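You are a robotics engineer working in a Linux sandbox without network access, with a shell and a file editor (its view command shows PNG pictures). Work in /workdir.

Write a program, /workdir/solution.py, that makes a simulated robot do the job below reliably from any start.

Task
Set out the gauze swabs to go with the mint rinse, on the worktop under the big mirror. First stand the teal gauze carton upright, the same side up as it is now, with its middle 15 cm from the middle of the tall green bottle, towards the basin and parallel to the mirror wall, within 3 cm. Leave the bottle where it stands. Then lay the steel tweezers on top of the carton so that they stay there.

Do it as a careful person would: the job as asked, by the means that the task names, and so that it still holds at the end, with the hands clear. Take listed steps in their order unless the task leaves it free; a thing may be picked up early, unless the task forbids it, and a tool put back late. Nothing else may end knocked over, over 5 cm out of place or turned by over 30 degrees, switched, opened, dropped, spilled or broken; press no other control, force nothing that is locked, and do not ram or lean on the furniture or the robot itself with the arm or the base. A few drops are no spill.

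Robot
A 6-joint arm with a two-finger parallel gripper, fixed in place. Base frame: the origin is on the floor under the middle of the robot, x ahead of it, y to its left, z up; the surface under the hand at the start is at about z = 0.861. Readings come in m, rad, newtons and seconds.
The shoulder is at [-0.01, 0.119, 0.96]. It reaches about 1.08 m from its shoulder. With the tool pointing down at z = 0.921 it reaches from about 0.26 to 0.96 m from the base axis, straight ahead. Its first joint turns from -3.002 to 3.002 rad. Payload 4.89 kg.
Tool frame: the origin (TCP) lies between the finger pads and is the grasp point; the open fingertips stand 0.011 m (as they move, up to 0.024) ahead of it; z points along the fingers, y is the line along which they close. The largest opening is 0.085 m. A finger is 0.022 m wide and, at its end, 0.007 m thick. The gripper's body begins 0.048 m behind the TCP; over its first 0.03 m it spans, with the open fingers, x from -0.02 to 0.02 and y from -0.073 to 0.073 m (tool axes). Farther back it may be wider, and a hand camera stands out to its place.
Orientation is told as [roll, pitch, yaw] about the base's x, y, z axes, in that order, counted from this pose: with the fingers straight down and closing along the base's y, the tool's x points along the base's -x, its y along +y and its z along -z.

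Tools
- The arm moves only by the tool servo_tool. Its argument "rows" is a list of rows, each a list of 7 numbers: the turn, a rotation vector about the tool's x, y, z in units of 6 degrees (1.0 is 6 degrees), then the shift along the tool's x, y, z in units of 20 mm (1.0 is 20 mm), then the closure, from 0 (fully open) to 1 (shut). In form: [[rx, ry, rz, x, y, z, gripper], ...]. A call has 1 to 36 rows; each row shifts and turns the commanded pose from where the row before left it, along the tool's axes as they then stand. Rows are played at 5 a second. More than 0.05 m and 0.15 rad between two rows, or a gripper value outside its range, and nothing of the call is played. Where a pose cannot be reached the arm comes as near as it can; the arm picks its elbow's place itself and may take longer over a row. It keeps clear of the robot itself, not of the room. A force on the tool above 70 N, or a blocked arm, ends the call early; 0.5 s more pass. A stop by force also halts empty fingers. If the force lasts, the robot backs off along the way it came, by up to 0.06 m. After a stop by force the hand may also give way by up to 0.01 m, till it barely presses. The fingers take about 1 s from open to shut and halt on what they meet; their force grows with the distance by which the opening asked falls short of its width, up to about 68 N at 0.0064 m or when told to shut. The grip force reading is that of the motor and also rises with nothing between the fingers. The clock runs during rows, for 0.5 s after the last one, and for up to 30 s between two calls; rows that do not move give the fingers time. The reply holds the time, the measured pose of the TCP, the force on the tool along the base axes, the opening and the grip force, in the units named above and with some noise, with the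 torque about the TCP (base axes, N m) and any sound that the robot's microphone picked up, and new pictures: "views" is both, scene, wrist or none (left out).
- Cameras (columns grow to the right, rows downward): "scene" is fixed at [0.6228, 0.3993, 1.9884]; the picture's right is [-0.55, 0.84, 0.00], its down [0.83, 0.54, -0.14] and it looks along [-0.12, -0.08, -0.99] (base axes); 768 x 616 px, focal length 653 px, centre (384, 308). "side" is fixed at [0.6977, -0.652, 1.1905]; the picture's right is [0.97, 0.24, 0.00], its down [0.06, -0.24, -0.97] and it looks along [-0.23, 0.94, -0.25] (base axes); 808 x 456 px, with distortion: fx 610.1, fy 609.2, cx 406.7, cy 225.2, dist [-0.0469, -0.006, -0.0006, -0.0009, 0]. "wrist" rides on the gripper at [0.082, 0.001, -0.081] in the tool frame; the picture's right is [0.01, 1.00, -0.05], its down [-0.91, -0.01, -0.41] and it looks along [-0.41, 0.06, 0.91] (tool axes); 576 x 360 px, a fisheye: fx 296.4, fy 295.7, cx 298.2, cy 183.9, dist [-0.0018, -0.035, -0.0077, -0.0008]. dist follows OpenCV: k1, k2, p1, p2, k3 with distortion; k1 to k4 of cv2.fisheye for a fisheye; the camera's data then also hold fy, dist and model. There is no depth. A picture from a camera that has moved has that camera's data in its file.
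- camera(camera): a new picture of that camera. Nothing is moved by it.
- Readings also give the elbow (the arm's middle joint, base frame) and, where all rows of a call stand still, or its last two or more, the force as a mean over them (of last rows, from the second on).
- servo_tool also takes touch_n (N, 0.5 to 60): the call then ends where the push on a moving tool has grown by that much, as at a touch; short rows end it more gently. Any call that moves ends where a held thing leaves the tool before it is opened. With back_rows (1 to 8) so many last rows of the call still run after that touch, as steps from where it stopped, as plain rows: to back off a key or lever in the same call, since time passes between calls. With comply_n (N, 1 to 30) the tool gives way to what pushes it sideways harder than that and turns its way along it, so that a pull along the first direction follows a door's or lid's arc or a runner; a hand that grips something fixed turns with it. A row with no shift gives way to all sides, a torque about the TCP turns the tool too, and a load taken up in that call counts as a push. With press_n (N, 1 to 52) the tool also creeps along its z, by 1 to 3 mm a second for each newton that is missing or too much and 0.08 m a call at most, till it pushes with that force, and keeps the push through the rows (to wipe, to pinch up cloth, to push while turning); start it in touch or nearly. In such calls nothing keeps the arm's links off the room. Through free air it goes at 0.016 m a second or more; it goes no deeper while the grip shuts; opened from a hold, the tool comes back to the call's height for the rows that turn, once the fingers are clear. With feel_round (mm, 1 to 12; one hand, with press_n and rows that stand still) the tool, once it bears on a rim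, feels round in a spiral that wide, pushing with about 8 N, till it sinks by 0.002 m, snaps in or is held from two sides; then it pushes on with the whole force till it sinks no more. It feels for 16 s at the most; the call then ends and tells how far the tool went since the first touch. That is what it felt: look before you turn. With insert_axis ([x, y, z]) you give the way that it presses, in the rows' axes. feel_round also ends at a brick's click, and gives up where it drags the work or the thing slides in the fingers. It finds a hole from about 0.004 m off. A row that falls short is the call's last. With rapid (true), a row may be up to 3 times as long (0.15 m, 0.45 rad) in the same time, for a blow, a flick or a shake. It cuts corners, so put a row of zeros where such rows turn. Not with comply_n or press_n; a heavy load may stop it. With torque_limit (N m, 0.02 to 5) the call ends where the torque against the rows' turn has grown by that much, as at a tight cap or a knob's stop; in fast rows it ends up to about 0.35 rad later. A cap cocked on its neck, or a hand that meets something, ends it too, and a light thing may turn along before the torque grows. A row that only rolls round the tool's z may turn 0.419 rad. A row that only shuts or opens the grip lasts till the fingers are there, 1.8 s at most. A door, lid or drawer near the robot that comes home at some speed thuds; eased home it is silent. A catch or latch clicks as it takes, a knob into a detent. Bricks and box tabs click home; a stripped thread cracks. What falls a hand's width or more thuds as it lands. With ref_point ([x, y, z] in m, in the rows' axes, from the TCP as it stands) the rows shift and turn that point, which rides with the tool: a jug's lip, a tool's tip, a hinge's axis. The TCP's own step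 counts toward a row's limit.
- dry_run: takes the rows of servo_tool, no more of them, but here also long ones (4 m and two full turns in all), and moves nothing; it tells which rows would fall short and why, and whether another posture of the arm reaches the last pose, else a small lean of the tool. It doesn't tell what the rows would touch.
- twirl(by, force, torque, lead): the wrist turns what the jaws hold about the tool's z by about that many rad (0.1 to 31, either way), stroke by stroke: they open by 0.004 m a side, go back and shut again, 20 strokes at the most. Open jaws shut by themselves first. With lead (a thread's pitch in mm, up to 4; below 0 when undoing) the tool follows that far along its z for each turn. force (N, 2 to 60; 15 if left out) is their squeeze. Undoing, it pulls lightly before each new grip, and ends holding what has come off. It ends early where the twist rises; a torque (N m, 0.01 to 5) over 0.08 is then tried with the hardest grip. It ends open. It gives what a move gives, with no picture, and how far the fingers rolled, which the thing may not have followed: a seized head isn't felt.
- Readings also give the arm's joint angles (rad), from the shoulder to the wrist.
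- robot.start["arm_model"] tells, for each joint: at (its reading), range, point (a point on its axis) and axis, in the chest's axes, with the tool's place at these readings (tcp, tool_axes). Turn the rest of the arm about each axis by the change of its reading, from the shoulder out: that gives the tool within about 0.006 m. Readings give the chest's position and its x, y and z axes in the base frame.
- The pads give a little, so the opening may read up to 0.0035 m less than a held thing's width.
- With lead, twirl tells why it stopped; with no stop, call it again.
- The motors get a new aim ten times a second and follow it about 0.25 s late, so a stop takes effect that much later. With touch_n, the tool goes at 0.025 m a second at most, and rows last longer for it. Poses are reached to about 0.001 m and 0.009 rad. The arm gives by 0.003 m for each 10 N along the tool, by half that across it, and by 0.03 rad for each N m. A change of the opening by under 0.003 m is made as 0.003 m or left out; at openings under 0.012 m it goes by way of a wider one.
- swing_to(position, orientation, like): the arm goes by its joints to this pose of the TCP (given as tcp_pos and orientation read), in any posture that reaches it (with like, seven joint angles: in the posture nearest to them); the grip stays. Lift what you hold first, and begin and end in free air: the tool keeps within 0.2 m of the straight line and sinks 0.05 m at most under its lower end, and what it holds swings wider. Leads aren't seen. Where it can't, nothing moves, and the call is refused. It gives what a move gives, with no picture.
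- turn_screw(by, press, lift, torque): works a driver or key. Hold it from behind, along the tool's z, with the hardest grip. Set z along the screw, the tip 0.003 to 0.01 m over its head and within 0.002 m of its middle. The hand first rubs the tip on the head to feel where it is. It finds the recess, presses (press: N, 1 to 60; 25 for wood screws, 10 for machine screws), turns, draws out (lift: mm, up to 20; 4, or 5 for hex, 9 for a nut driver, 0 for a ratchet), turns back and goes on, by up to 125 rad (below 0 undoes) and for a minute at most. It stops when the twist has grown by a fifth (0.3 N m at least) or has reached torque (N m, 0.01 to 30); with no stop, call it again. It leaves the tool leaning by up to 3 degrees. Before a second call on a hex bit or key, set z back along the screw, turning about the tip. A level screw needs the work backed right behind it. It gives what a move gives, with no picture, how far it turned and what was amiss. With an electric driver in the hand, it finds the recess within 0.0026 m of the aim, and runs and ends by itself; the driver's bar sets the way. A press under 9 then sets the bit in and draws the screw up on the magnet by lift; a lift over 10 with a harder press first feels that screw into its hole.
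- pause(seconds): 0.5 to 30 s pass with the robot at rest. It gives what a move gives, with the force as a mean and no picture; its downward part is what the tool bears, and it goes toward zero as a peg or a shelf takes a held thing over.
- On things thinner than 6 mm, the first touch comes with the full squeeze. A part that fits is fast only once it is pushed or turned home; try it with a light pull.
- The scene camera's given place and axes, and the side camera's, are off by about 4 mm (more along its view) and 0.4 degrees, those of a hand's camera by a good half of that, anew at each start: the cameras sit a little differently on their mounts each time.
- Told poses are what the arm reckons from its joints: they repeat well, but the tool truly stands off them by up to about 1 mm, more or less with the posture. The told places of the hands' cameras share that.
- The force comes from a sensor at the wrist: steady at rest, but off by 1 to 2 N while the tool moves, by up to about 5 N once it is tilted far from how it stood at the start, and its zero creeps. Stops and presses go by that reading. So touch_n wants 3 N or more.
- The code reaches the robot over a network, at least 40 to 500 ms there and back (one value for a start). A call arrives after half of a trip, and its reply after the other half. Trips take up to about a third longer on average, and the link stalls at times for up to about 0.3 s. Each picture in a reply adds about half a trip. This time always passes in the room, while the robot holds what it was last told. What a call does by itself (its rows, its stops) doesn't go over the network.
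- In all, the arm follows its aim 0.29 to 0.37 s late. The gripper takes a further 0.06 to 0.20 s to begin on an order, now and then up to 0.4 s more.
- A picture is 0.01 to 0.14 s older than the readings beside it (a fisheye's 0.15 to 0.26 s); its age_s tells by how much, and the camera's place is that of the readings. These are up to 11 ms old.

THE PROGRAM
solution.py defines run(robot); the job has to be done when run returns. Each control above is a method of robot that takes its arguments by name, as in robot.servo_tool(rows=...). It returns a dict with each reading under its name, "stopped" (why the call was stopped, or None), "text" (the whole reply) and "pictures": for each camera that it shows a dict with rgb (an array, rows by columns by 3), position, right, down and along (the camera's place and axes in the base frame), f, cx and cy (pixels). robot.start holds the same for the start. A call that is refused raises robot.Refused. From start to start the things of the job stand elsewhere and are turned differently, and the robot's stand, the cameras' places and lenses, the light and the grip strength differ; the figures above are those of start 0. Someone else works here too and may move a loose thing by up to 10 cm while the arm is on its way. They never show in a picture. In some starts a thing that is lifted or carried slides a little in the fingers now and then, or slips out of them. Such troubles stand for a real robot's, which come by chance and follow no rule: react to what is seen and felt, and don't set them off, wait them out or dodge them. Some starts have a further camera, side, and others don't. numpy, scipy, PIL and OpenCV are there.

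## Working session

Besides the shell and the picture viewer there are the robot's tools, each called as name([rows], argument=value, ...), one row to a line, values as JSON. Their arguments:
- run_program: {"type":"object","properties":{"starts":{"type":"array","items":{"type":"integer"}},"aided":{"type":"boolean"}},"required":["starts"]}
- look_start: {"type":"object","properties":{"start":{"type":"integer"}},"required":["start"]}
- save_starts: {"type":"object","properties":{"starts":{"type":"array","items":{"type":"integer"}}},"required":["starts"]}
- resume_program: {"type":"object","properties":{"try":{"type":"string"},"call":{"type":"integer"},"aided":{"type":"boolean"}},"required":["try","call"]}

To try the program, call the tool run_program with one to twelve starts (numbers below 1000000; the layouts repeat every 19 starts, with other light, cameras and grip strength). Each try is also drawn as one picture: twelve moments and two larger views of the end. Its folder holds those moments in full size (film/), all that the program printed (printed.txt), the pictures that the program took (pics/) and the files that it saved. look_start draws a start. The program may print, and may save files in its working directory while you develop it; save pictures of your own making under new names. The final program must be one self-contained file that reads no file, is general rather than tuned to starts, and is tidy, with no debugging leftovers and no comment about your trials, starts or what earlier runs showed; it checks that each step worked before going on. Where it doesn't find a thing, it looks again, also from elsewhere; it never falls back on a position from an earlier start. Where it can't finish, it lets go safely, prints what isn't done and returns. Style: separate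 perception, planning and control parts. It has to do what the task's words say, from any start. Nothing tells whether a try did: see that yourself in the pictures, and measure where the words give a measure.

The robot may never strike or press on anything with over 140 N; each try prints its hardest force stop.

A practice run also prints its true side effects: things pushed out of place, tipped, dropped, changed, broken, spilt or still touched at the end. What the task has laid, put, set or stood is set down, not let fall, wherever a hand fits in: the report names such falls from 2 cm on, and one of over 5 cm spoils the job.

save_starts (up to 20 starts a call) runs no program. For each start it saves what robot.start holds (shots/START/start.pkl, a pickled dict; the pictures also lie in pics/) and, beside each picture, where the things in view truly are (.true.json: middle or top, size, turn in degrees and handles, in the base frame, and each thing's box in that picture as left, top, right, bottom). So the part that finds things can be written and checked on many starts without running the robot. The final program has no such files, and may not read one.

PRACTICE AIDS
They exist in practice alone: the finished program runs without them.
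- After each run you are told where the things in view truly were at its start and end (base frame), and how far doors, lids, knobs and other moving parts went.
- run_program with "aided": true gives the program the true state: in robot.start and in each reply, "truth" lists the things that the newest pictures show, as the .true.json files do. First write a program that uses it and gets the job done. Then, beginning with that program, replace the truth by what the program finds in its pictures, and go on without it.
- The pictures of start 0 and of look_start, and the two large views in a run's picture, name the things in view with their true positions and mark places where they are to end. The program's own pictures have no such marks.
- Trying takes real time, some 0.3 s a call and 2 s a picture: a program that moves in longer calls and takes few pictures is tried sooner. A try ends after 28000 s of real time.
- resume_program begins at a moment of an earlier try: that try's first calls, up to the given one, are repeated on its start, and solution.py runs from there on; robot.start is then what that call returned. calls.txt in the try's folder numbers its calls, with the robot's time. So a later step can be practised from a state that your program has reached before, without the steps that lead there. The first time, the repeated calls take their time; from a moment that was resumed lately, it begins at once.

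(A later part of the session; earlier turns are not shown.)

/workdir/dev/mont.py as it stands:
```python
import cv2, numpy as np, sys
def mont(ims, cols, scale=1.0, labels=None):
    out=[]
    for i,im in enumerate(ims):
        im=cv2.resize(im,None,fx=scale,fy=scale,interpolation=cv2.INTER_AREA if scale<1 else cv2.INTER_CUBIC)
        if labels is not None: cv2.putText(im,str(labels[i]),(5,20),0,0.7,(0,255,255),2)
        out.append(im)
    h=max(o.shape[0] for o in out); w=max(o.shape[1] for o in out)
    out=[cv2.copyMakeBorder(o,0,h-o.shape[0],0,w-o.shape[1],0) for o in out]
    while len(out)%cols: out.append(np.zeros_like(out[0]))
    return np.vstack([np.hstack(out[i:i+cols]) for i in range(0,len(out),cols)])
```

```bash
cd /workdir; cat > dev/tab2.py <<'E'
import json,pickle,sys,glob,os,numpy as np
for i in sorted((int(x) for x in os.listdir('shots')),key=lambda i:(i%19,i)):
    d=pickle.load(open(f'shots/{i}/start.pkl','rb'))
    T={}
    for f in glob.glob(f'shots/{i}/pics/*.true.json'):
        for t in json.load(open(f))['things']: T[t['name']]=t
    w=T['mirror worktop']; a=np.radians(w['yaw']); R=np.array([[np.cos(a),np.sin(a)],[-np.sin(a),np.cos(a)]])
    s=f"{i%19} {i} {len(d['pictures'])} z{w['top'][2]} yaw{w['yaw']}"
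    for n in ['gauze box','mint rinse bottle','tweezers']:
        if n in T:
            t=T[n]; s+=f" | {np.round(R@(np.array(t['centre'][:2])-w['top'][:2]),3)} {t['yaw']-w['yaw']:.0f} {t['size'][0]}"
        else: s+=' | -'
    print(s)
E
python3 dev/tab2.py
python3 -c "
import sys; sys.path.insert(0,'dev')
from mont import *
a=cv2.imread('shots/12/pics/000_side.png')[0:250,120:330]
b=cv2.imread('shots/5/pics/000_side.png')[0:250,330:540]
c=cv2.imread('shots/18/pics/000_side.png')[0:250,500:710]
cv2.imwrite('dev/a.png',mont([a,b,c],3,2.5))
"
```

```text
0 0 3 z0.861 yaw7.0 | [-0.129  0.289] 0 0.11 | [0.125 0.196] 0 0.07 | [-0.008 -0.251] 139 0.151
0 19 3 z0.861 yaw7.0 | [-0.129  0.289] 0 0.11 | - | [-0.008 -0.251] 139 0.151
1 1 3 z0.858 yaw3.0 | [0.118 0.16 ] 0 0.11 | - | [-0.056 -0.236] 2 0.151
1 20 3 z0.858 yaw3.0 | [0.118 0.16 ] 0 0.11 | - | [-0.056 -0.236] 2 0.151
1 3003 3 z0.858 yaw3.0 | [0.117 0.159] 0 0.11 | - | [-0.056 -0.236] 2 0.151
2 2 3 z0.853 yaw7.0 | [-0.113  0.144] 0 0.11 | - | [-0.084 -0.126] 25 0.151
2 21 3 z0.853 yaw7.0 | [-0.113  0.144] 0 0.11 | - | [-0.084 -0.126] 25 0.151
3 3 3 z0.87 yaw0.0 | [-0.065  0.165] 0 0.11 | - | [ 0.032 -0.331] -45 0.151
3 22 3 z0.87 yaw0.0 | [-0.065  0.165] 0 0.11 | - | [ 0.032 -0.331] -45 0.151
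4 4 3 z0.865 yaw4.0 | [0.176 0.152] 0 0.11 | [0.095 0.056] 0 0.07 | [-0.035 -0.349] -71 0.151
4 60006 3 z0.865 yaw4.0 | [0.176 0.152] 0 0.11 | - | [-0.035 -0.349] -71 0.151
5 5 3 z0.858 yaw5.0 | [-0.146  0.152] 0 0.11 | [-0.071  0.047] 0 0.07 | [-0.096 -0.322] -74 0.151
6 6 3 z0.854 yaw5.0 | [-0.179  0.367] 0 0.11 | - | [ 0.107 -0.255] 92 0.151
6 25 3 z0.854 yaw5.0 | [-0.179  0.367] 0 0.11 | - | [ 0.107 -0.255] 92 0.151
6 90009 3 z0.854 yaw5.0 | [-0.179  0.367] 0 0.11 | [ 0.188 -0.158] 0 0.07 | [ 0.107 -0.255] 92 0.151
7 7 3 z0.857 yaw-2.0 | [-0.005  0.244] 0 0.11 | [0.127 0.24 ] 0 0.07 | [-0.108 -0.325] -166 0.151
7 2002 3 z0.857 yaw-2.0 | [-0.005  0.244] 0 0.11 | - | [-0.108 -0.325] -166 0.151
8 8 3 z0.866 yaw-7.0 | [-0.076  0.304] 0 0.11 | [-0.047  0.12 ] 0 0.07 | [-0.16 -0.23] -71 0.151
8 5005 3 z0.866 yaw-7.0 | [-0.076  0.304] 0 0.11 | [-0.047  0.12 ] 0 0.07 | [-0.16 -0.23] -71 0.151
9 9 3 z0.861 yaw0.0 | [0.11 0.33] 0 0.11 | - | [-0.136 -0.265] -51 0.151
9 28 3 z0.861 yaw0.0 | [0.11 0.33] 0 0.11 | - | [-0.136 -0.265] -51 0.151
10 10 3 z0.852 yaw1.0 | [-0.051  0.271] 0 0.11 | [-0.1    0.033] 0 0.07 | [ 0.115 -0.256] -118 0.151
10 999999 3 z0.852 yaw1.0 | [-0.051  0.271] 0 0.11 | [-0.1    0.033] 0 0.07 | [ 0.115 -0.256] -118 0.151
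11 11 3 z0.866 yaw6.0 | [0.03  0.235] 0 0.11 | [0.04  0.033] 0 0.07 | [-0.138 -0.294] 10 0.151
11 70007 3 z0.866 yaw6.0 | [0.03  0.235] 0 0.11 | [0.04  0.033] 0 0.07 | [-0.138 -0.294] 10 0.151
12 12 3 z0.853 yaw-5.0 | [0.188 0.18 ] 0 0.11 | - | [ 0.146 -0.382] -63 0.151
12 31 3 z0.853 yaw-5.0 | [0.188 0.18 ] 0 0.11 | [-0.134  0.084] 0 0.07 | [ 0.146 -0.382] -63 0.151
13 13 3 z0.864 yaw5.0 | [0.128 0.238] 0 0.11 | [ 0.036 -0.114] 0 0.07 | [ 0.196 -0.373] 41 0.151
13 1001 3 z0.864 yaw5.0 | [0.128 0.238] 0 0.11 | - | [ 0.196 -0.373] 41 0.151
13 123456 3 z0.864 yaw5.0 | [0.128 0.238] 0 0.11 | [ 0.036 -0.114] 0 0.07 | [ 0.196 -0.373] 41 0.151
14 14 3 z0.86 yaw6.0 | [0.059 0.323] 0 0.11 | [0.189 0.015] 0 0.07 | [ 0.046 -0.325] 110 0.151
14 4004 3 z0.86 yaw6.0 | [0.059 0.324] 0 0.11 | [0.189 0.016] 0 0.07 | [ 0.046 -0.324] 110 0.151
15 15 3 z0.866 yaw3.0 | [0.012 0.295] 0 0.11 | - | [-0.131 -0.084] -14 0.151
15 34 3 z0.866 yaw3.0 | [0.012 0.295] 0 0.11 | [0.131 0.155] 0 0.07 | [-0.131 -0.084] -14 0.151
16 16 3 z0.86 yaw-3.0 | [-0.171  0.367] 0 0.11 | [-0.176 -0.011] 0 0.07 | [-0.161 -0.312] 108 0.151
17 17 3 z0.856 yaw-3.0 | [0.097 0.39 ] 0 0.11 | - | [-0.16  -0.384] 59 0.151
18 18 3 z0.86 yaw4.0 | [0.041 0.379] 0 0.11 | - | [-0.108 -0.369] -23 0.151
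18 37 3 z0.86 yaw4.0 | [0.041 0.379] 0 0.11 | [0.105 0.076] 0 0.07 | [-0.108 -0.369] -23 0.151
18 80008 3 z0.86 yaw4.0 | [0.041 0.379] 0 0.11 | - | [-0.108 -0.369] -23 0.151
18 654321 3 z0.86 yaw4.0 | [0.041 0.379] 0 0.11 | [0.104 0.076] 0 0.07 | [-0.108 -0.369] -23 0.151
```

View /workdir/dev/a.png

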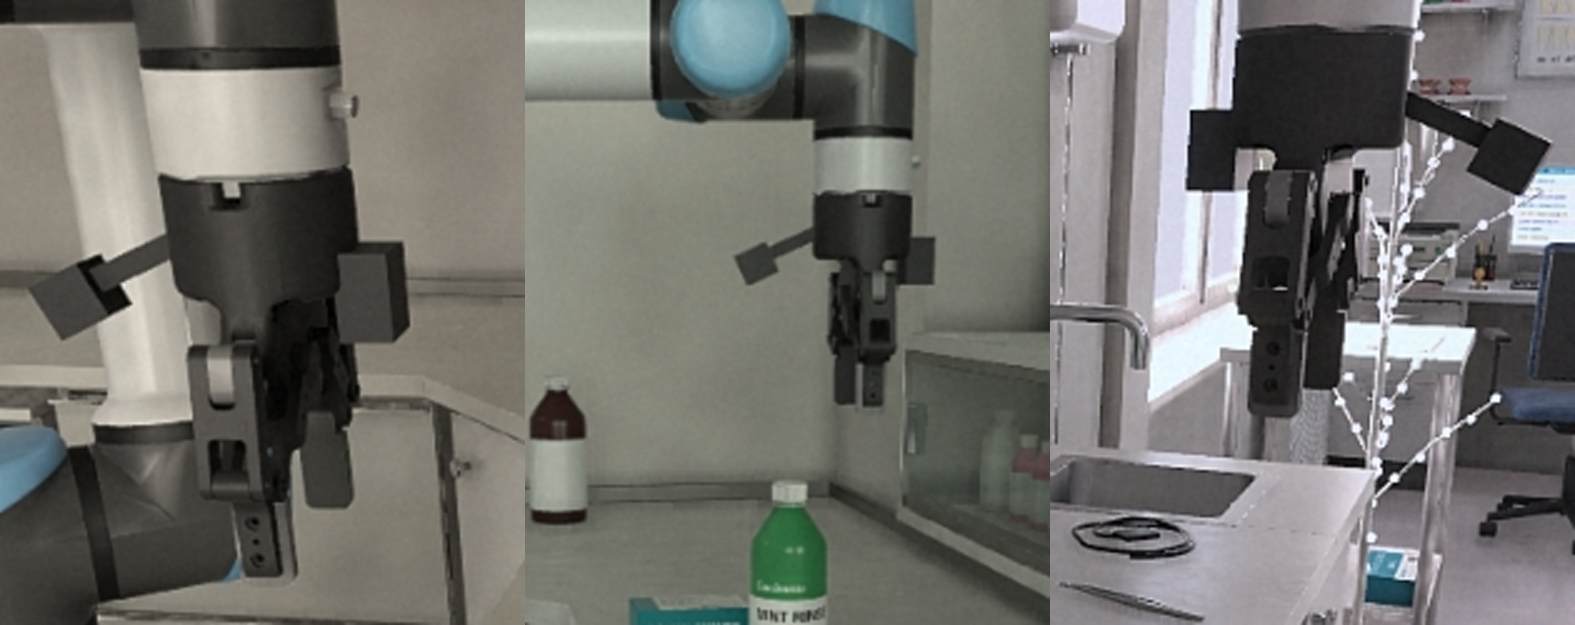

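```bash
cd /workdir; cat > solution.py <<'E'
import numpy as np, pickle
from scipy.spatial.transform import Rotation as Rot
R0=np.diag([-1.,1,-1])
def RR(yaw=0,pitch=0,roll=0): return Rot.from_euler('xyz',[roll,pitch,yaw]).as_matrix()@R0
class A:
    def __init__(s,robot): s.r=robot; s.s=robot.start; s.g=0.; s.T={}; s.up(robot.start); s.log=[]
    def up(s,d):
        s.s=d
        for t in d.get('truth',[]) if not isinstance(d.get('truth'),dict) else d['truth']['things']: s.T[t['name']]=t
    def pose(s):
        o=s.s['orientation']; return np.array(s.s['tcp_pos']),RR(o[2],o[1],o[0])
    def pr(s,tag):
        d=s.s; print(tag,d['time'],d['tcp_pos'],d['orientation'],'F',d['ft_force'],'T',d['ft_torque'],'w',d['gripper_width'],d['gripper_force'],d['stopped'])
    def move(s,p,R=None,step=0.03,tag='',**kw):
        p0,Rc=s.pose(); R=Rc if R is None else R
        rv=Rot.from_matrix(Rc.T@R).as_rotvec(); d=np.array(p)-p0
        n=int(max(1,np.ceil(np.linalg.norm(d)/step),np.ceil(np.linalg.norm(rv)/0.12)))
        rows=[]
        for i in range(n):
            rows.append([*(rv/n/np.radians(6)),*(Rc.T@d/n/0.02),s.g]); Rc=Rc@Rot.from_rotvec(rv/n).as_matrix()
        if kw.get('views'): rows+= [[0]*6+[s.g]]*2
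        s.up(s.r.servo_tool(rows=[[float(x) for x in r] for r in rows],**kw)); s.pr(f'{tag} ->{np.round(p,4)}')
    def grip(s,w,**kw):
        s.g=float(np.clip(1-w/0.085,0,1)); s.up(s.r.servo_tool(rows=[[0]*6+[s.g]]*3,**kw)); s.pr(f'grip {w}')
def run(robot):
    a=A(robot); print(robot.start.keys(), list(a.T))
    z0=a.T['mirror worktop']['top'][2]; yaw=np.radians(a.T['mirror worktop']['yaw'])
    for y in (0.45,0.2,-0.1):
        a.move([0.55,y,z0+0.30],RR(0),views='wrist')
    print(a.s['text'],a.s.keys())
    a.move([0.5,0.2,z0+0.30],RR(0,-0.2),views='both')
    c=np.array(a.T['gauze box']['centre']); cy=np.radians(a.T['gauze box']['yaw'])
    a.move([c[0],c[1],z0+0.25],RR(cy),views='wrist')
    for w in (0.07,0.06,0.05,0.03,0.015,0.0,0.085): a.grip(w,views='wrist' if w in(0.06,0.03,0) else 'none')
    a.move([c[0],c[1],z0+0.12],RR(cy),views='wrist')
    a.move([c[0],c[1],z0+0.04],RR(cy),views='wrist',touch_n=6,step=0.01)
    for w in (0.068,0.065,0.062,0.059): a.grip(w)
    print(a.s['text'])
    a.move([c[0],c[1],z0+0.07],RR(cy),views='wrist',step=0.01)
    b=np.array(a.T['mint rinse bottle']['centre']); g=b[:2]+0.15*np.array([np.sin(yaw),-np.cos(yaw)])
    a.move([0.5,0.33,z0+0.07],RR(cy),views='wrist',step=0.02)
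    a.move([*g,z0+0.07],RR(cy),views='both',step=0.02)
    a.move([*g,z0+0.03],RR(cy),touch_n=4,step=0.002)
    print(a.s['text'])
    a.up(robot.pause(seconds=0.5)); a.pr('pause')
    a.grip(0.085)
    a.move([*g,z0+0.14],RR(cy),views='wrist')
    t=np.array(a.T['tweezers']['centre']); ty=np.radians((a.T['tweezers']['yaw']+90)%180-90)
    a.move([t[0],t[1],z0+0.14],RR(ty),views='wrist')
    a.move([t[0],t[1],z0+0.05],RR(ty+1.57),views='wrist')
    a.move([t[0],t[1],z0+0.07],RR(ty),views='wrist')
    a.grip(0.04)
    a.move([t[0],t[1],z0+0.035],RR(ty),views='wrist')
    a.move([t[0],t[1],z0+0.01],RR(ty),touch_n=4,step=0.002)
    print(a.s['text'])
    p,_=a.pose()
    a.move(p+[0,0,0.003],RR(ty),views='wrist')
    for w in (0.025,0.02,0.017,0.014,0.011): a.grip(w)
    p,_=a.pose()
    a.move(p+[0,0,0.08],RR(ty),views='wrist',step=0.01)
    c=np.array(a.T['gauze box']['centre'])
    a.move([*g,p[2]+0.08],RR(cy),views='both',step=0.02)
    d=robot.camera(camera='side'); print(d.keys())
    a.move([*g,p[2]+0.05],RR(cy),touch_n=3,step=0.002)
    print(a.s['text'])
    a.grip(0.04,views='wrist')
    a.move([*g,z0+0.14],RR(cy),views='wrist')
    a.grip(0.085,views='both')
E
```

```text
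(no output)
```

run_program(starts=[0], aided=true)

```text
start 0: the program ran to its end; ended at 114 s after 44 calls; force stops 0; side effects: none; picture: runs/003_start0/film.png
truly, at the start (base frame, m): gauze box middle [0.419, 0.56, 0.891], turned 7.0 degrees; mirror worktop top [0.582, 0.289, 0.861], turned 7.0 degrees; tweezers middle [0.605, 0.039, 0.865], turned 146.0 degrees; mint rinse bottle middle [0.682, 0.499, 0.956], turned 7.0 degrees; mirror cabinet top drawer middle [0.537, 0.257, 0.715], slid to 0.0 (shut 0.0, open 0.36)
truly, at the end (base frame, m): gauze box middle [0.701, 0.35, 0.891], turned 7.0 degrees; mirror worktop top [0.582, 0.289, 0.861], turned 7.0 degrees; tweezers middle [0.7, 0.349, 0.925], turned -173.0 degrees; mint rinse bottle middle [0.682, 0.499, 0.956], turned 7.0 degrees; putty base tub middle [0.966, 0.359, 0.952], turned -83.0 degrees; polishing paste tub middle [0.951, 0.488, 0.937], turned -83.0 degrees; glove box middle [0.931, 0.486, 1.187], turned -83.0 degrees; glass cabinet left door middle [0.815, 0.658, 1.026], slid to 0.0 (shut 0.0, open 0.72); alcohol bottle middle [0.935, 0.627, 0.984], turned -83.0 degrees; putty catalyst tub middle [0.994, 0.121, 0.952], turned -83.0 degrees; gum gel bottle middle [0.926, 0.707, 0.972], turned -83.0 degrees
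truly, parts that move: mirror cabinet top drawer slides from 0 (shut) to 360 (open) mm: 0 at the start, 0 to 0 on the way, 0 at the end; glass cabinet left door slides from 0 (shut) to 720 (open) mm: 0 at the start, 0 to 0 on the way, 0 at the end; glass cabinet right door slides from 0 (shut) to 720 (open) mm: 0 at the start, 0 to 0 on the way, 0 at the end
.0], [0.0, 0.0, 1.0]]
stopped in row 9: the force on the tool changed by as much as was asked; the commanded pose now lies on the row's line, as far along as the tool got
 ->[0.6055 0.0386 0.8864] 86.9 [0.6054, 0.0384, 0.8865] [-0.002, 0.0, -0.59] F [0.6, 1.0, 0.0] T [-0.15, 0.09, -0.01] w 0.0403 0.1 None
grip 0.025 89.0 [0.6053, 0.0383, 0.8865] [0.005, -0.004, -0.59] F [1.2, 0.8, -0.3] T [-0.11, 0.18, 0.0] w 0.0252 0.0 None
grip 0.02 90.7 [0.6053, 0.0383, 0.8865] [0.005, -0.004, -0.59] F [1.0, 0.8, -0.3] T [-0.11, 0.14, -0.01] w 0.0203 0.1 None
grip 0.017 92.3 [0.6053, 0.0383, 0.8865] [0.005, -0.004, -0.59] F [1.1, 0.8, -0.1] T [-0.11, 0.16, 0.01] w 0.0172 0.0 None
grip 0.014 93.8 [0.6053, 0.0383, 0.8865] [0.005, -0.004, -0.59] F [1.3, 0.9, 0.0] T [-0.12, 0.22, -0.01] w 0.0169 23.0 None
grip 0.011 95.6 [0.6053, 0.0383, 0.8866] [0.005, -0.004, -0.59] F [1.1, 0.8, 0.0] T [-0.11, 0.16, 0.0] w 0.0169 41.5 None
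 ->[0.6053 0.0383 0.9666] 98.5 [0.6055, 0.0387, 0.967] [-0.002, 0.0, -0.59] F [-0.1, 0.4, -0.1] T [-0.05, -0.01, -0.04] w 0.0169 41.0 None
 ->[0.7003 0.3501 0.9666] 103.4 [0.7012, 0.35, 0.9665] [0.005, 0.002, 0.12] F [1.0, 0.2, 0.2] T [-0.05, 0.14, -0.02] w 0.0169 41.5 None
dict_keys(['stopped', 'text', 'taken', 'truth', 'pictures'])
 ->[0.7003 0.3501 0.9366] 107.5 [0.7003, 0.3495, 0.9465] [0.003, 0.0, 0.12] F [-0.5, 0.5, 1.4] T [-0.07, -0.09, -0.02] w 0.0169 41.2 stopped in row 13: the force on the tool changed by as much as was asked; the commanded pose now lies on the row's line, as far along as the tool got
time: 107.5
tcp_pos: [0.7003, 0.3495, 0.9465]
orientation: [0.003, 0.0, 0.12]
ft_force: [-0.5, 0.5, 1.4]
ft_torque: [-0.07, -0.09, -0.02]
gripper_width: 0.0169
gripper_force: 41.2
joint angles: [0.314, 0.611, 0.0, 1.272, 1.883, 1.567, 0.194]
elbow: [0.2888, 0.082, 1.308]
joints allow a turn about the tool's z of: [2.793, -3.142]
chest position: [-0.0002, 0.0, 0.96]
chest axes: [[1.0, 0.0, 0.0], [0.0, 1.0, 0.0], [0.0, 0.0, 1.0]]
stopped in row 13: the force on the tool changed by as much as was asked; the commanded pose now lies on the row's line, as far along as the tool got
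grip 0.04 109.5 [0.7003, 0.3494, 0.9465] [0.003, 0.0, 0.12] F [-0.4, 0.7, 0.7] T [-0.1, -0.06, -0.02] w 0.0395 0.1 None
 ->[0.7003 0.3501 1.001 ] 111.3 [0.6996, 0.3504, 1.0002] [-0.007, 0.002, 0.129] F [0.6, 0.5, -0.2] T [-0.07, 0.1, 0.0] w 0.0395 0.1 None
grip 0.085 113.8 [0.7, 0.3507, 1.0009] [-0.007, 0.002, 0.129] F [1.0, 1.0, -0.4] T [-0.15, 0.14, 0.01] w 0.0853 0.0 None
```

```bash
cd /workdir/runs/003_start0; ls . pics | tr '\n' ' '; grep -E '^( ->|grip |pause|dict)' printed.txt | cut -c1-200 | head -40
```

```text
.: calls.txt film film.png pics printed.txt solution.py  pics: 000_scene.json 000_scene.png 000_side.json 000_side.png 000_wrist.json 000_wrist.png 001_wrist.json 001_wrist.png 002_wrist.json 002_wrist.png 004_wrist.json 004_wrist.png 005_scene.json 005_scene.png 005_wrist.json 005_wrist.png 006_wrist.json 006_wrist.png 009_wrist.json 009_wrist.png 011_wrist.json 011_wrist.png 014_wrist.json 014_wrist.png 017_wrist.json 017_wrist.png 018_wrist.json 018_wrist.png 025_wrist.json 025_wrist.png 026_wrist.json 026_wrist.png 028_scene.json 028_scene.png 028_wrist.json 028_wrist.png 033_wrist.json 033_wrist.png 034_wrist.json 034_wrist.png 036_wrist.json 036_wrist.png 037_wrist.json 037_wrist.png 040_wrist.json 040_wrist.png 043_wrist.json 043_wrist.png 050_wrist.json 050_wrist.png 052_scene.json 052_scene.png 052_wrist.json 052_wrist.png 053_side.json 053_side.png 055_wrist.json 055_wrist.png 057_wrist.json 057_wrist.png 058_scene.json 058_scene.png 058_wrist.json 058_wrist.png dict_keys(['stopped', 'text', 'time', 'tcp_pos', 'orientation', 'ft_force', 'ft_torque', 'gripper_width', 'gripper_force', 'joint angles', 'elbow', 'chest position', 'chest axes', 'truth', 'pictures',
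 ->[0.55  0.45  1.161] 2.9 [0.5504, 0.4502, 1.1612] [0.0, 0.0, 0.0] F [-0.1, 0.2, 0.3] T [-0.07, -0.03, 0.0] w 0.0853 0.0 None
 ->[0.55  0.2   1.161] 6.1 [0.55, 0.1994, 1.1609] [0.0, 0.0, 0.0] F [0.4, 1.1, 0.6] T [-0.16, 0.04, -0.01] w 0.0853 0.0 None
 ->[ 0.55  -0.1    1.161] 9.6 [0.5507, -0.0994, 1.1611] [0.0, 0.0, 0.0] F [0.8, 1.0, -0.3] T [-0.15, 0.13, 0.0] w 0.0853 0.1 None
 ->[0.5   0.2   1.161] 13.3 [0.5, 0.1999, 1.1609] [0.002, -0.197, -0.003] F [0.6, 0.1, -1.3] T [-0.01, 0.03, -0.02] w 0.0853 0.1 None
 ->[0.419 0.56  1.111] 17.5 [0.4177, 0.5596, 1.1103] [0.002, -0.004, 0.129] F [0.7, 0.4, -0.1] T [-0.06, 0.07, 0.0] w 0.0853 0.0 None
grip 0.07 19.6 [0.4177, 0.5595, 1.1104] [0.002, -0.004, 0.129] F [0.7, 0.7, -0.1] T [-0.09, 0.07, -0.01] w 0.0705 0.0 None
grip 0.06 21.3 [0.4178, 0.5595, 1.1104] [0.002, -0.004, 0.129] F [0.8, 0.3, -0.1] T [-0.05, 0.09, -0.02] w 0.0603 0.1 None
grip 0.05 23.4 [0.4178, 0.5595, 1.1104] [0.002, -0.004, 0.129] F [0.7, 0.8, -0.1] T [-0.12, 0.07, -0.01] w 0.0504 0.1 None
grip 0.03 25.4 [0.4178, 0.5595, 1.1104] [0.002, -0.004, 0.129] F [0.8, 0.7, -0.2] T [-0.1, 0.1, -0.01] w 0.0304 0.1 None
grip 0.015 27.5 [0.4178, 0.5595, 1.1104] [0.002, -0.004, 0.129] F [0.9, 0.7, -0.2] T [-0.09, 0.1, -0.01] w 0.0151 0.1 None
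grip 0.0 29.4 [0.4177, 0.5595, 1.1104] [0.002, -0.004, 0.129] F [0.7, 0.6, 0.0] T [-0.09, 0.08, -0.01] w 0.0 50.2 None
grip 0.085 32.3 [0.4178, 0.5595, 1.1104] [0.002, -0.004, 0.129] F [0.7, 0.7, 0.0] T [-0.08, 0.09, -0.01] w 0.0853 0.1 None
 ->[0.419 0.56  0.981] 34.6 [0.419, 0.5594, 0.9805] [0.0, 0.0, 0.121] F [-0.1, 0.1, 1.4] T [-0.03, -0.01, -0.01] w 0.0853 0.1 None
 ->[0.419 0.56  0.901] 39.4 [0.4188, 0.5601, 0.9017] [0.0, 0.0, 0.121] F [0.2, 0.5, 0.3] T [-0.06, 0.05, -0.02] w 0.0853 0.0 None
grip 0.068 41.8 [0.4188, 0.5601, 0.9018] [0.0, 0.0, 0.121] F [0.1, 0.5, 0.4] T [-0.05, 0.02, -0.02] w 0.0684 0.0 None
grip 0.065 43.4 [0.4188, 0.5601, 0.9018] [0.0, 0.0, 0.121] F [0.3, 0.5, 0.4] T [-0.05, 0.04, -0.01] w 0.0653 0.0 None
grip 0.062 44.9 [0.4188, 0.5601, 0.9018] [0.0, 0.0, 0.121] F [0.2, 0.5, 0.4] T [-0.05, 0.04, -0.02] w 0.0624 0.0 None
grip 0.059 46.5 [0.4188, 0.5601, 0.9018] [0.0, 0.0, 0.121] F [0.2, 0.5, 0.5] T [-0.06, 0.04, -0.01] w 0.0601 2.0 None
 ->[0.419 0.56  0.931] 48.4 [0.419, 0.5601, 0.9312] [0.0, 0.0, 0.121] F [0.4, -0.2, -0.6] T [0.04, 0.03, -0.01] w 0.0601 2.3 None
 ->[0.5   0.33  0.931] 52.5 [0.4989, 0.3307, 0.9307] [0.0, 0.0, 0.121] F [0.8, 0.6, -0.8] T [-0.1, 0.12, -0.01] w 0.0601 2.3 None
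 ->[0.7003 0.3501 0.931 ] 56.2 [0.7006, 0.3496, 0.9308] [0.0, 0.0, 0.121] F [0.2, 0.6, 0.6] T [-0.07, 0.04, 0.0] w 0.0601 2.0 None
 ->[0.7003 0.3501 0.891 ] 60.9 [0.7006, 0.3499, 0.9009] [0.0, 0.0, 0.121] F [1.0, 0.7, -0.4] T [-0.09, 0.15, 0.0] w 0.0595 2.0 stopped in row 18: the force on the tool changed by as much as was asked;
pause 62.1 [0.7006, 0.3499, 0.9011] [0.0, 0.0, 0.121] F [1.1, 0.7, -0.6] T [-0.11, 0.16, 0.0] w 0.0595 2.1 None
grip 0.085 64.1 [0.7006, 0.35, 0.9011] [0.0, 0.0, 0.129] F [1.0, 0.5, 0.8] T [-0.05, 0.13, -0.01] w 0.0853 0.0 None
 ->[0.7003 0.3501 1.001 ] 66.2 [0.7009, 0.3501, 1.0015] [0.0, 0.0, 0.121] F [0.5, 0.4, 0.2] T [-0.07, 0.09, -0.01] w 0.0853 0.0 None
 ->[0.605 0.039 1.001] 70.0 [0.6038, 0.0392, 1.0025] [-0.002, 0.0, -0.592] F [0.6, 1.2, -0.3] T [-0.17, 0.1, 0.0] w 0.0853 0.0 None
 ->[0.605 0.039 0.911] 74.2 [0.6049, 0.0395, 0.9112] [0.0, -0.003, 0.972] F [0.3, 0.6, 0.1] T [-0.09, 0.05, -0.02] w 0.0853 0.0 None
 ->[0.605 0.039 0.931] 78.5 [0.605, 0.0396, 0.9312] [-0.004, 0.0, -0.592] F [0.1, 0.6, 0.5] T [-0.1, 0.0, -0.01] w 0.0853 0.1 None
grip 0.04 80.8 [0.605, 0.0396, 0.9312] [-0.003, 0.0, -0.59] F [0.0, 0.7, 0.4] T [-0.11, 0.0, -0.01] w 0.0403 0.1 None
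 ->[0.605 0.039 0.896] 82.6 [0.605, 0.0382, 0.8958] [-0.002, 0.0, -0.599] F [1.0, 0.8, 0.4] T [-0.08, 0.15, -0.01] w 0.0403 0.1 None
 ->[0.605 0.039 0.871] 85.3 [0.6055, 0.0386, 0.8834] [-0.002, 0.0, -0.599] F [0.4, 1.0, 1.0] T [-0.1, 0.05, -0.01] w 0.0403 0.3 stopped in row 9: the force on the tool changed by as much as was asked;
 ->[0.6055 0.0386 0.8864] 86.9 [0.6054, 0.0384, 0.8865] [-0.002, 0.0, -0.59] F [0.6, 1.0, 0.0] T [-0.15, 0.09, -0.01] w 0.0403 0.1 None
grip 0.025 89.0 [0.6053, 0.0383, 0.8865] [0.005, -0.004, -0.59] F [1.2, 0.8, -0.3] T [-0.11, 0.18, 0.0] w 0.0252 0.0 None
grip 0.02 90.7 [0.6053, 0.0383, 0.8865] [0.005, -0.004, -0.59] F [1.0, 0.8, -0.3] T [-0.11, 0.14, -0.01] w 0.0203 0.1 None
grip 0.017 92.3 [0.6053, 0.0383, 0.8865] [0.005, -0.004, -0.59] F [1.1, 0.8, -0.1] T [-0.11, 0.16, 0.01] w 0.0172 0.0 None
grip 0.014 93.8 [0.6053, 0.0383, 0.8865] [0.005, -0.004, -0.59] F [1.3, 0.9, 0.0] T [-0.12, 0.22, -0.01] w 0.0169 23.0 None
grip 0.011 95.6 [0.6053, 0.0383, 0.8866] [0.005, -0.004, -0.59] F [1.1, 0.8, 0.0] T [-0.11, 0.16, 0.0] w 0.0169 41.5 None
 ->[0.6053 0.0383 0.9666] 98.5 [0.6055, 0.0387, 0.967] [-0.002, 0.0, -0.59] F [-0.1, 0.4, -0.1] T [-0.05, -0.01, -0.04] w 0.0169 41.0 None
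 ->[0.7003 0.3501 0.9666] 103.4 [0.7012, 0.35, 0.9665] [0.005, 0.002, 0.12] F [1.0, 0.2, 0.2] T [-0.05, 0.14, -0.02] w 0.0169 41.5 None
```

View /workdir/runs/003_start0/film.png

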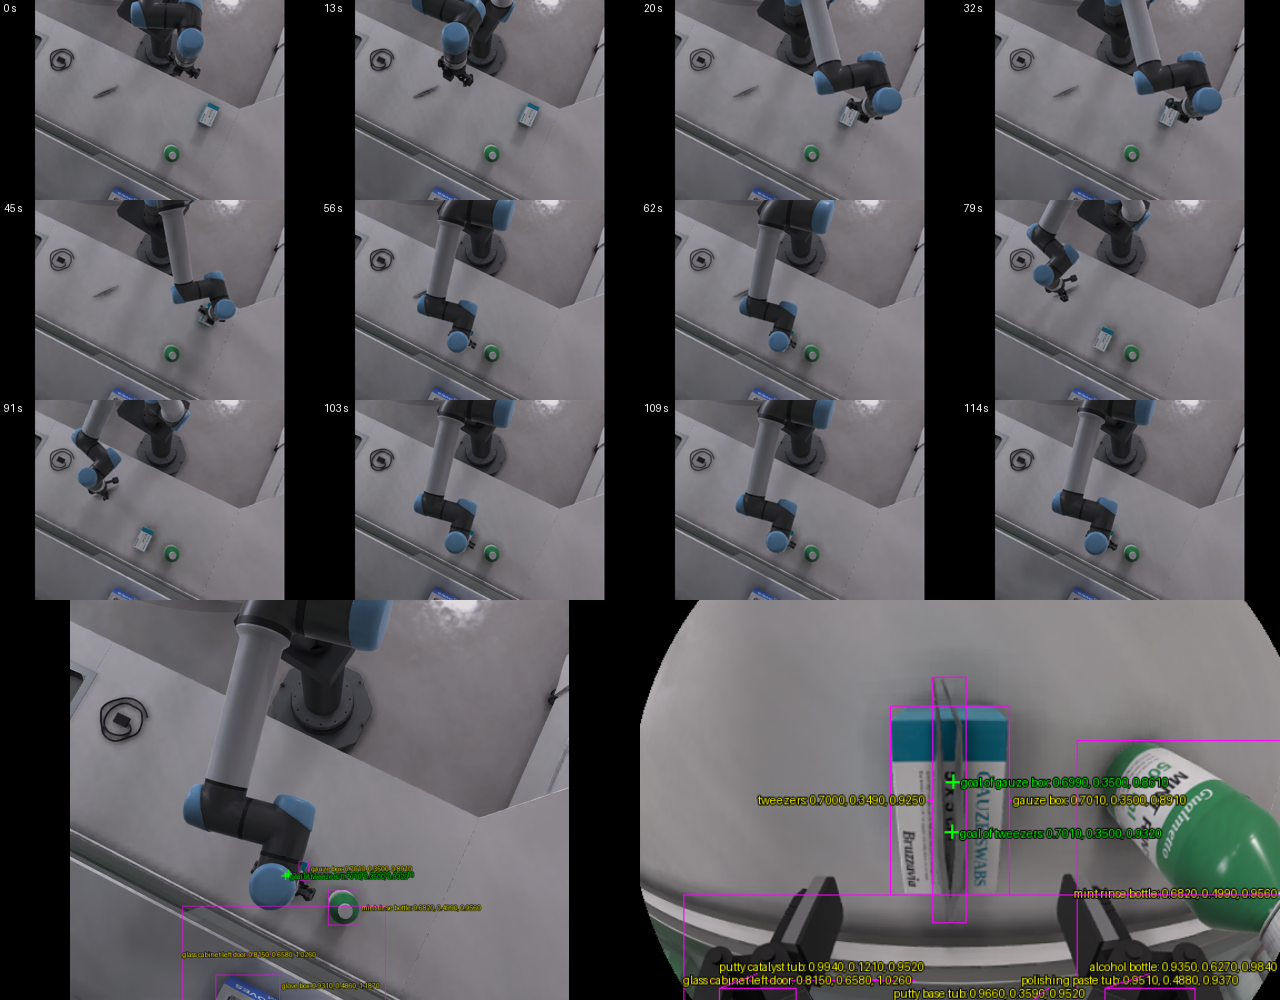

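```bash
cd /workdir; head -c 600 runs/003_start0/printed.txt; python3 -c "
import sys; sys.path.insert(0,'dev')
from mont import *
ids=[1,2,4,5,6,17,18,26,28,34,36,37,43,50,55,58]
cv2.imwrite('dev/a.png',mont([cv2.imread(f'runs/003_start0/pics/{i:03d}_wrist.png') for i in ids],4,0.85,ids))
"
```

```text
dict_keys(['stopped', 'text', 'time', 'tcp_pos', 'orientation', 'ft_force', 'ft_torque', 'gripper_width', 'gripper_force', 'joint angles', 'elbow', 'chest position', 'chest axes', 'truth', 'pictures', 'arm_model']) ['gauze box', 'mirror worktop', 'tweezers', 'mint rinse bottle', 'mirror cabinet top drawer']
 ->[0.55  0.45  1.161] 2.9 [0.5504, 0.4502, 1.1612] [0.0, 0.0, 0.0] F [-0.1, 0.2, 0.3] T [-0.07, -0.03, 0.0] w 0.0853 0.0 None
 ->[0.55  0.2   1.161] 6.1 [0.55, 0.1994, 1.1609] [0.0, 0.0, 0.0] F [0.4, 1.1, 0.6] T [-0.16, 0.04, -0.01] w 0.0853 0.0 None
 ->[ 0.55  -0.1    1.161] 9.6 [0.5507, 
```

View /workdir/dev/a.png

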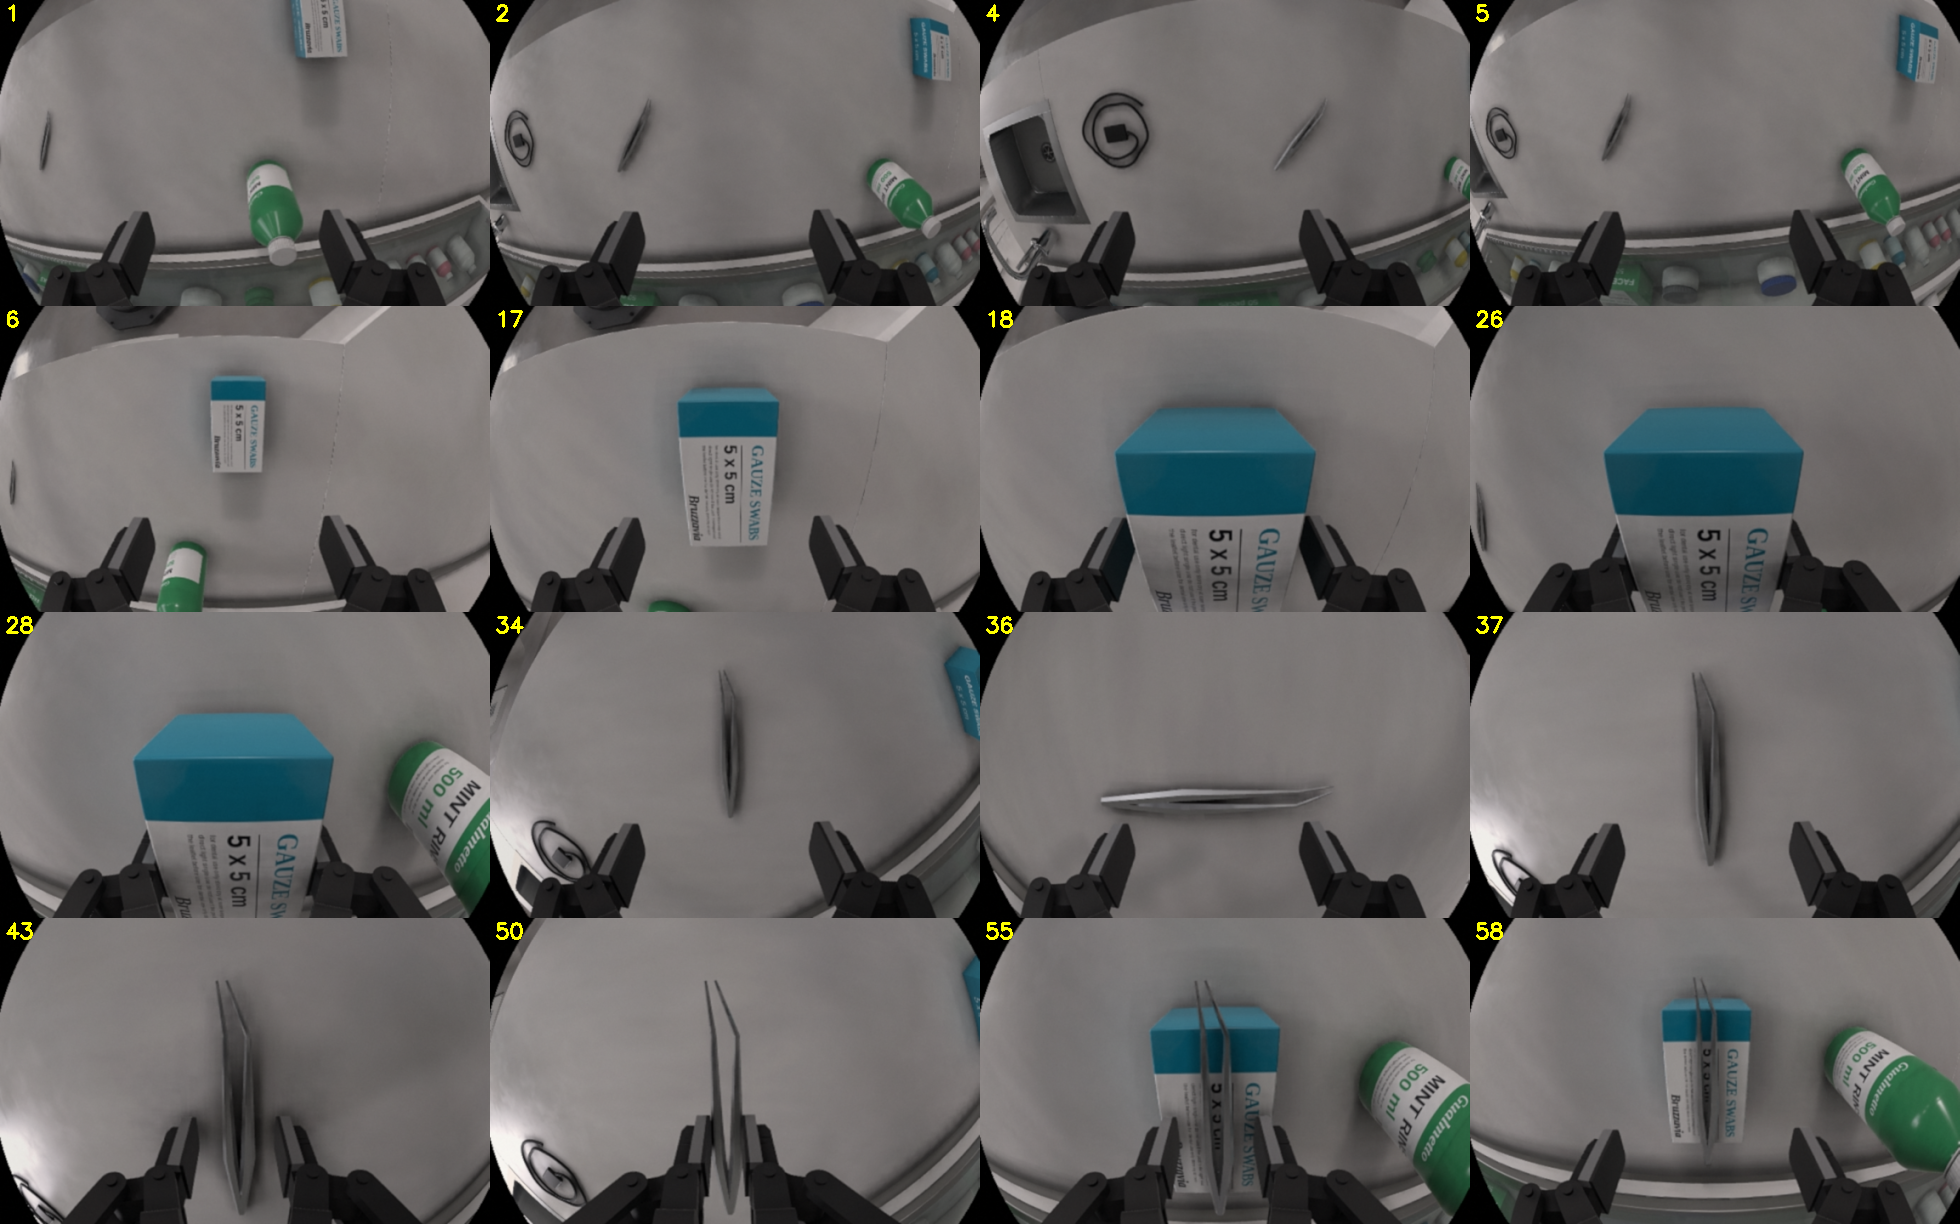

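```bash
cd /workdir; cat > dev/geo.py <<'E'
import cv2, numpy as np, json
def load(path):
    d=json.load(open(path+'.json')); d['rgb']=cv2.imread(path+'.png')[:,:,::-1].copy(); return d
def project(c,P):
    R=np.array([c['right'],c['down'],c['along']]); q=(np.asarray(P)-c['position'])@R.T
    x,y,z=q[...,0],q[...,1],q[...,2]
    if c.get('model')=='fisheye':
        r=np.hypot(x,y); t=np.arctan2(r,z); k=c['dist']; td=t*(1+k[0]*t**2+k[1]*t**4+k[2]*t**6+k[3]*t**8); a=x/r*td; b=y/r*td
        a=np.where(t>1.25,1e3,a)
    else:
        a=x/z;b=y/z
        if 'dist' in c:
            k1,k2,p1,p2,k3=c['dist']; r2=a*a+b*b; s=1+k1*r2+k2*r2**2+k3*r2**3
            a,b=a*s+2*p1*a*b+p2*(r2+2*a*a),b*s+p1*(r2+2*b*b)+2*p2*a*b
    return np.stack([a*c['f']+c['cx'],b*c.get('fy',c['f'])+c['cy']],-1)
E
cat > dev/prof.py <<'E'
import sys; sys.path.insert(0,'dev')
from geo import *
from mont import mont
import os,glob
# cross-section: edge energy of along-wall lines over many cameras
us=np.arange(-0.3,0.5,0.001); zs=np.arange(0.4,-0.05,-0.001); U,Z=np.meshgrid(us,zs); acc=0
for i in os.listdir('shots'):
  for cam in ('scene','wrist','side'):
    c=load(f'shots/{i}/pics/000_{cam}'); T={t['name']:t for t in json.load(open(f'shots/{i}/pics/000_scene.true.json'))['things']}
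    w=T['mirror worktop']; a=np.radians(w['yaw']); g=cv2.cvtColor(c['rgb'],cv2.COLOR_RGB2GRAY).astype(np.float32); S=[]
    for v in np.linspace(-0.1,0.1,5):
        P=np.stack([w['top'][0]+U*np.cos(a)-v*np.sin(a),w['top'][1]+U*np.sin(a)+v*np.cos(a),w['top'][2]+Z],-1)
        p=project(c,P).astype(np.float32); S.append(cv2.remap(g,p[...,0],p[...,1],1,borderMode=cv2.BORDER_REPLICATE))
    m=np.median(S,0); gy,gx=np.gradient(m); acc=acc+np.minimum(np.hypot(gx,gy),8)
acc=(acc/acc.max()*255).astype(np.uint8); acc=cv2.cvtColor(cv2.resize(acc,None,fx=1.6,fy=1.6),8)
for u in np.arange(-0.3,0.5,0.05): x=int((u+0.3)*1600); cv2.line(acc,(x,690),(x,720),(0,255,255)); cv2.putText(acc,f'{u:.2f}',(x+2,712),0,0.4,(0,255,255))
for z in np.arange(0,0.4,0.05): y=int((0.4-z)*1600); cv2.line(acc,(0,y),(20,y),(0,255,255)); cv2.putText(acc,f'{z:.2f}',(22,y),0,0.4,(0,255,255))
cv2.imwrite('dev/a.png',acc)
E
python3 dev/prof.py
```

```text
(no output)
```

View /workdir/dev/a.png

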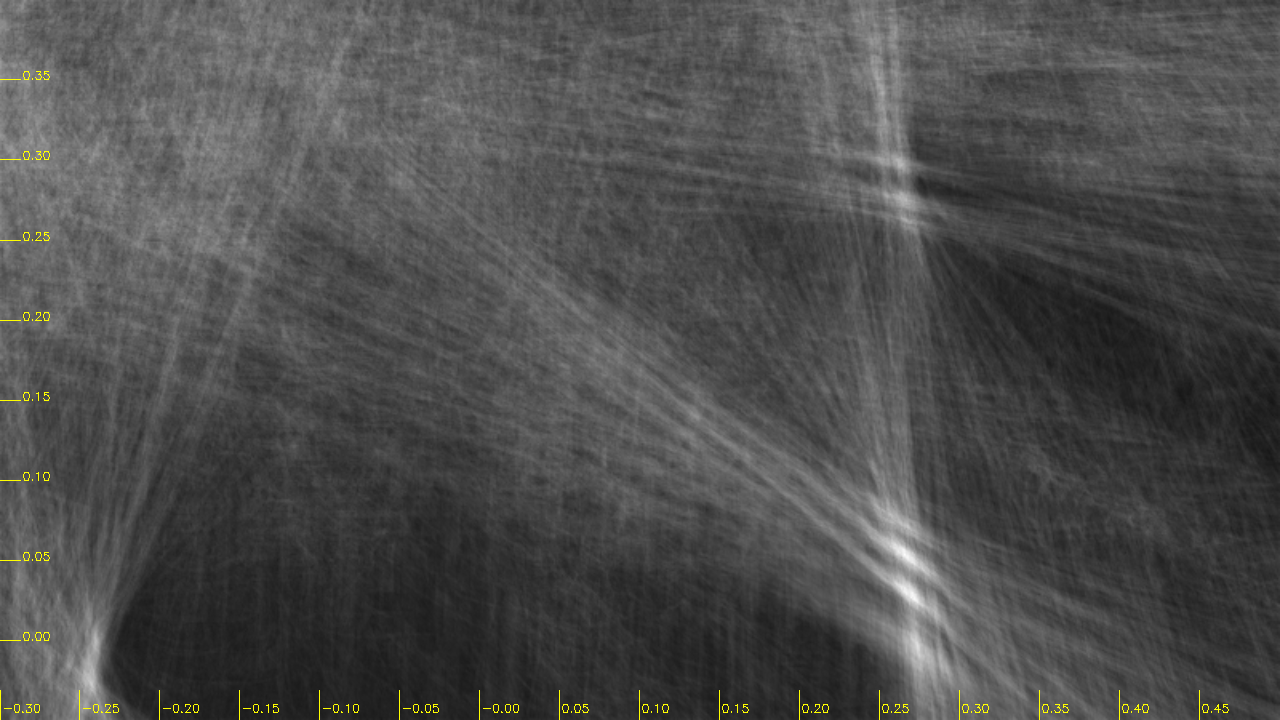

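```bash
cd /workdir; cp solution.py dev/explore1.py; python3 - <<'E'
s=open('dev/explore1.py').read()
s=s[:s.index('def run(robot)')]+'''def run(robot):
    import json
    a=A(robot); a.pr=lambda t:None; L=[]
    def mv(*x,**k):
        a.move(*x,views='wrist',step=0.04,**k); L.append((a.s['pictures']['wrist'],{k:v for k,v in a.s.items() if k!='pictures'},dict(a.T)))
    z0=a.T['mirror worktop']['top'][2]; yaw=np.radians(a.T['mirror worktop']['yaw']); o=np.array(a.T['mirror worktop']['top'][:2]); n=np.array([np.cos(yaw),np.sin(yaw)])
    p,_=a.pose(); a.move([p[0],p[1],1.19])
    for y in (-0.15,0.15,0.45): mv([0.46,y,1.19],RR(0))
    c=np.array(a.T['gauze box']['centre']); cy=np.radians(a.T['gauze box']['yaw'])
    c[:2]-=n*max(0,(c[:2]-o)@n-0.15)
    mv([c[0],c[1],z0+0.25],RR(cy))
    b=np.array(a.T['mint rinse bottle']['centre']); g=b[:2]+0.15*np.array([np.sin(yaw),-np.cos(yaw)]); g-=n*max(0,(g-o)@n-0.15)
    mv([*g,z0+0.25],RR(cy))
    t=np.array(a.T['tweezers']['centre']); ty=np.radians((a.T['tweezers']['yaw']+90)%180-90)
    t[:2]-=n*max(0,(t[:2]-o)@n-0.14)
    mv([t[0],t[1],z0+0.25],RR(ty))
    b=np.array(a.T['mint rinse bottle']['centre'])
    if np.linalg.norm(b[:2]-t[:2])>0.17: mv([t[0],t[1],z0+0.09],RR(ty))
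    pickle.dump(L,open('data.pkl','wb'))
'''
open('solution.py','w').write(s); open('dev/explore2.py','w').write(s)
E
```

```text
(no output)
```

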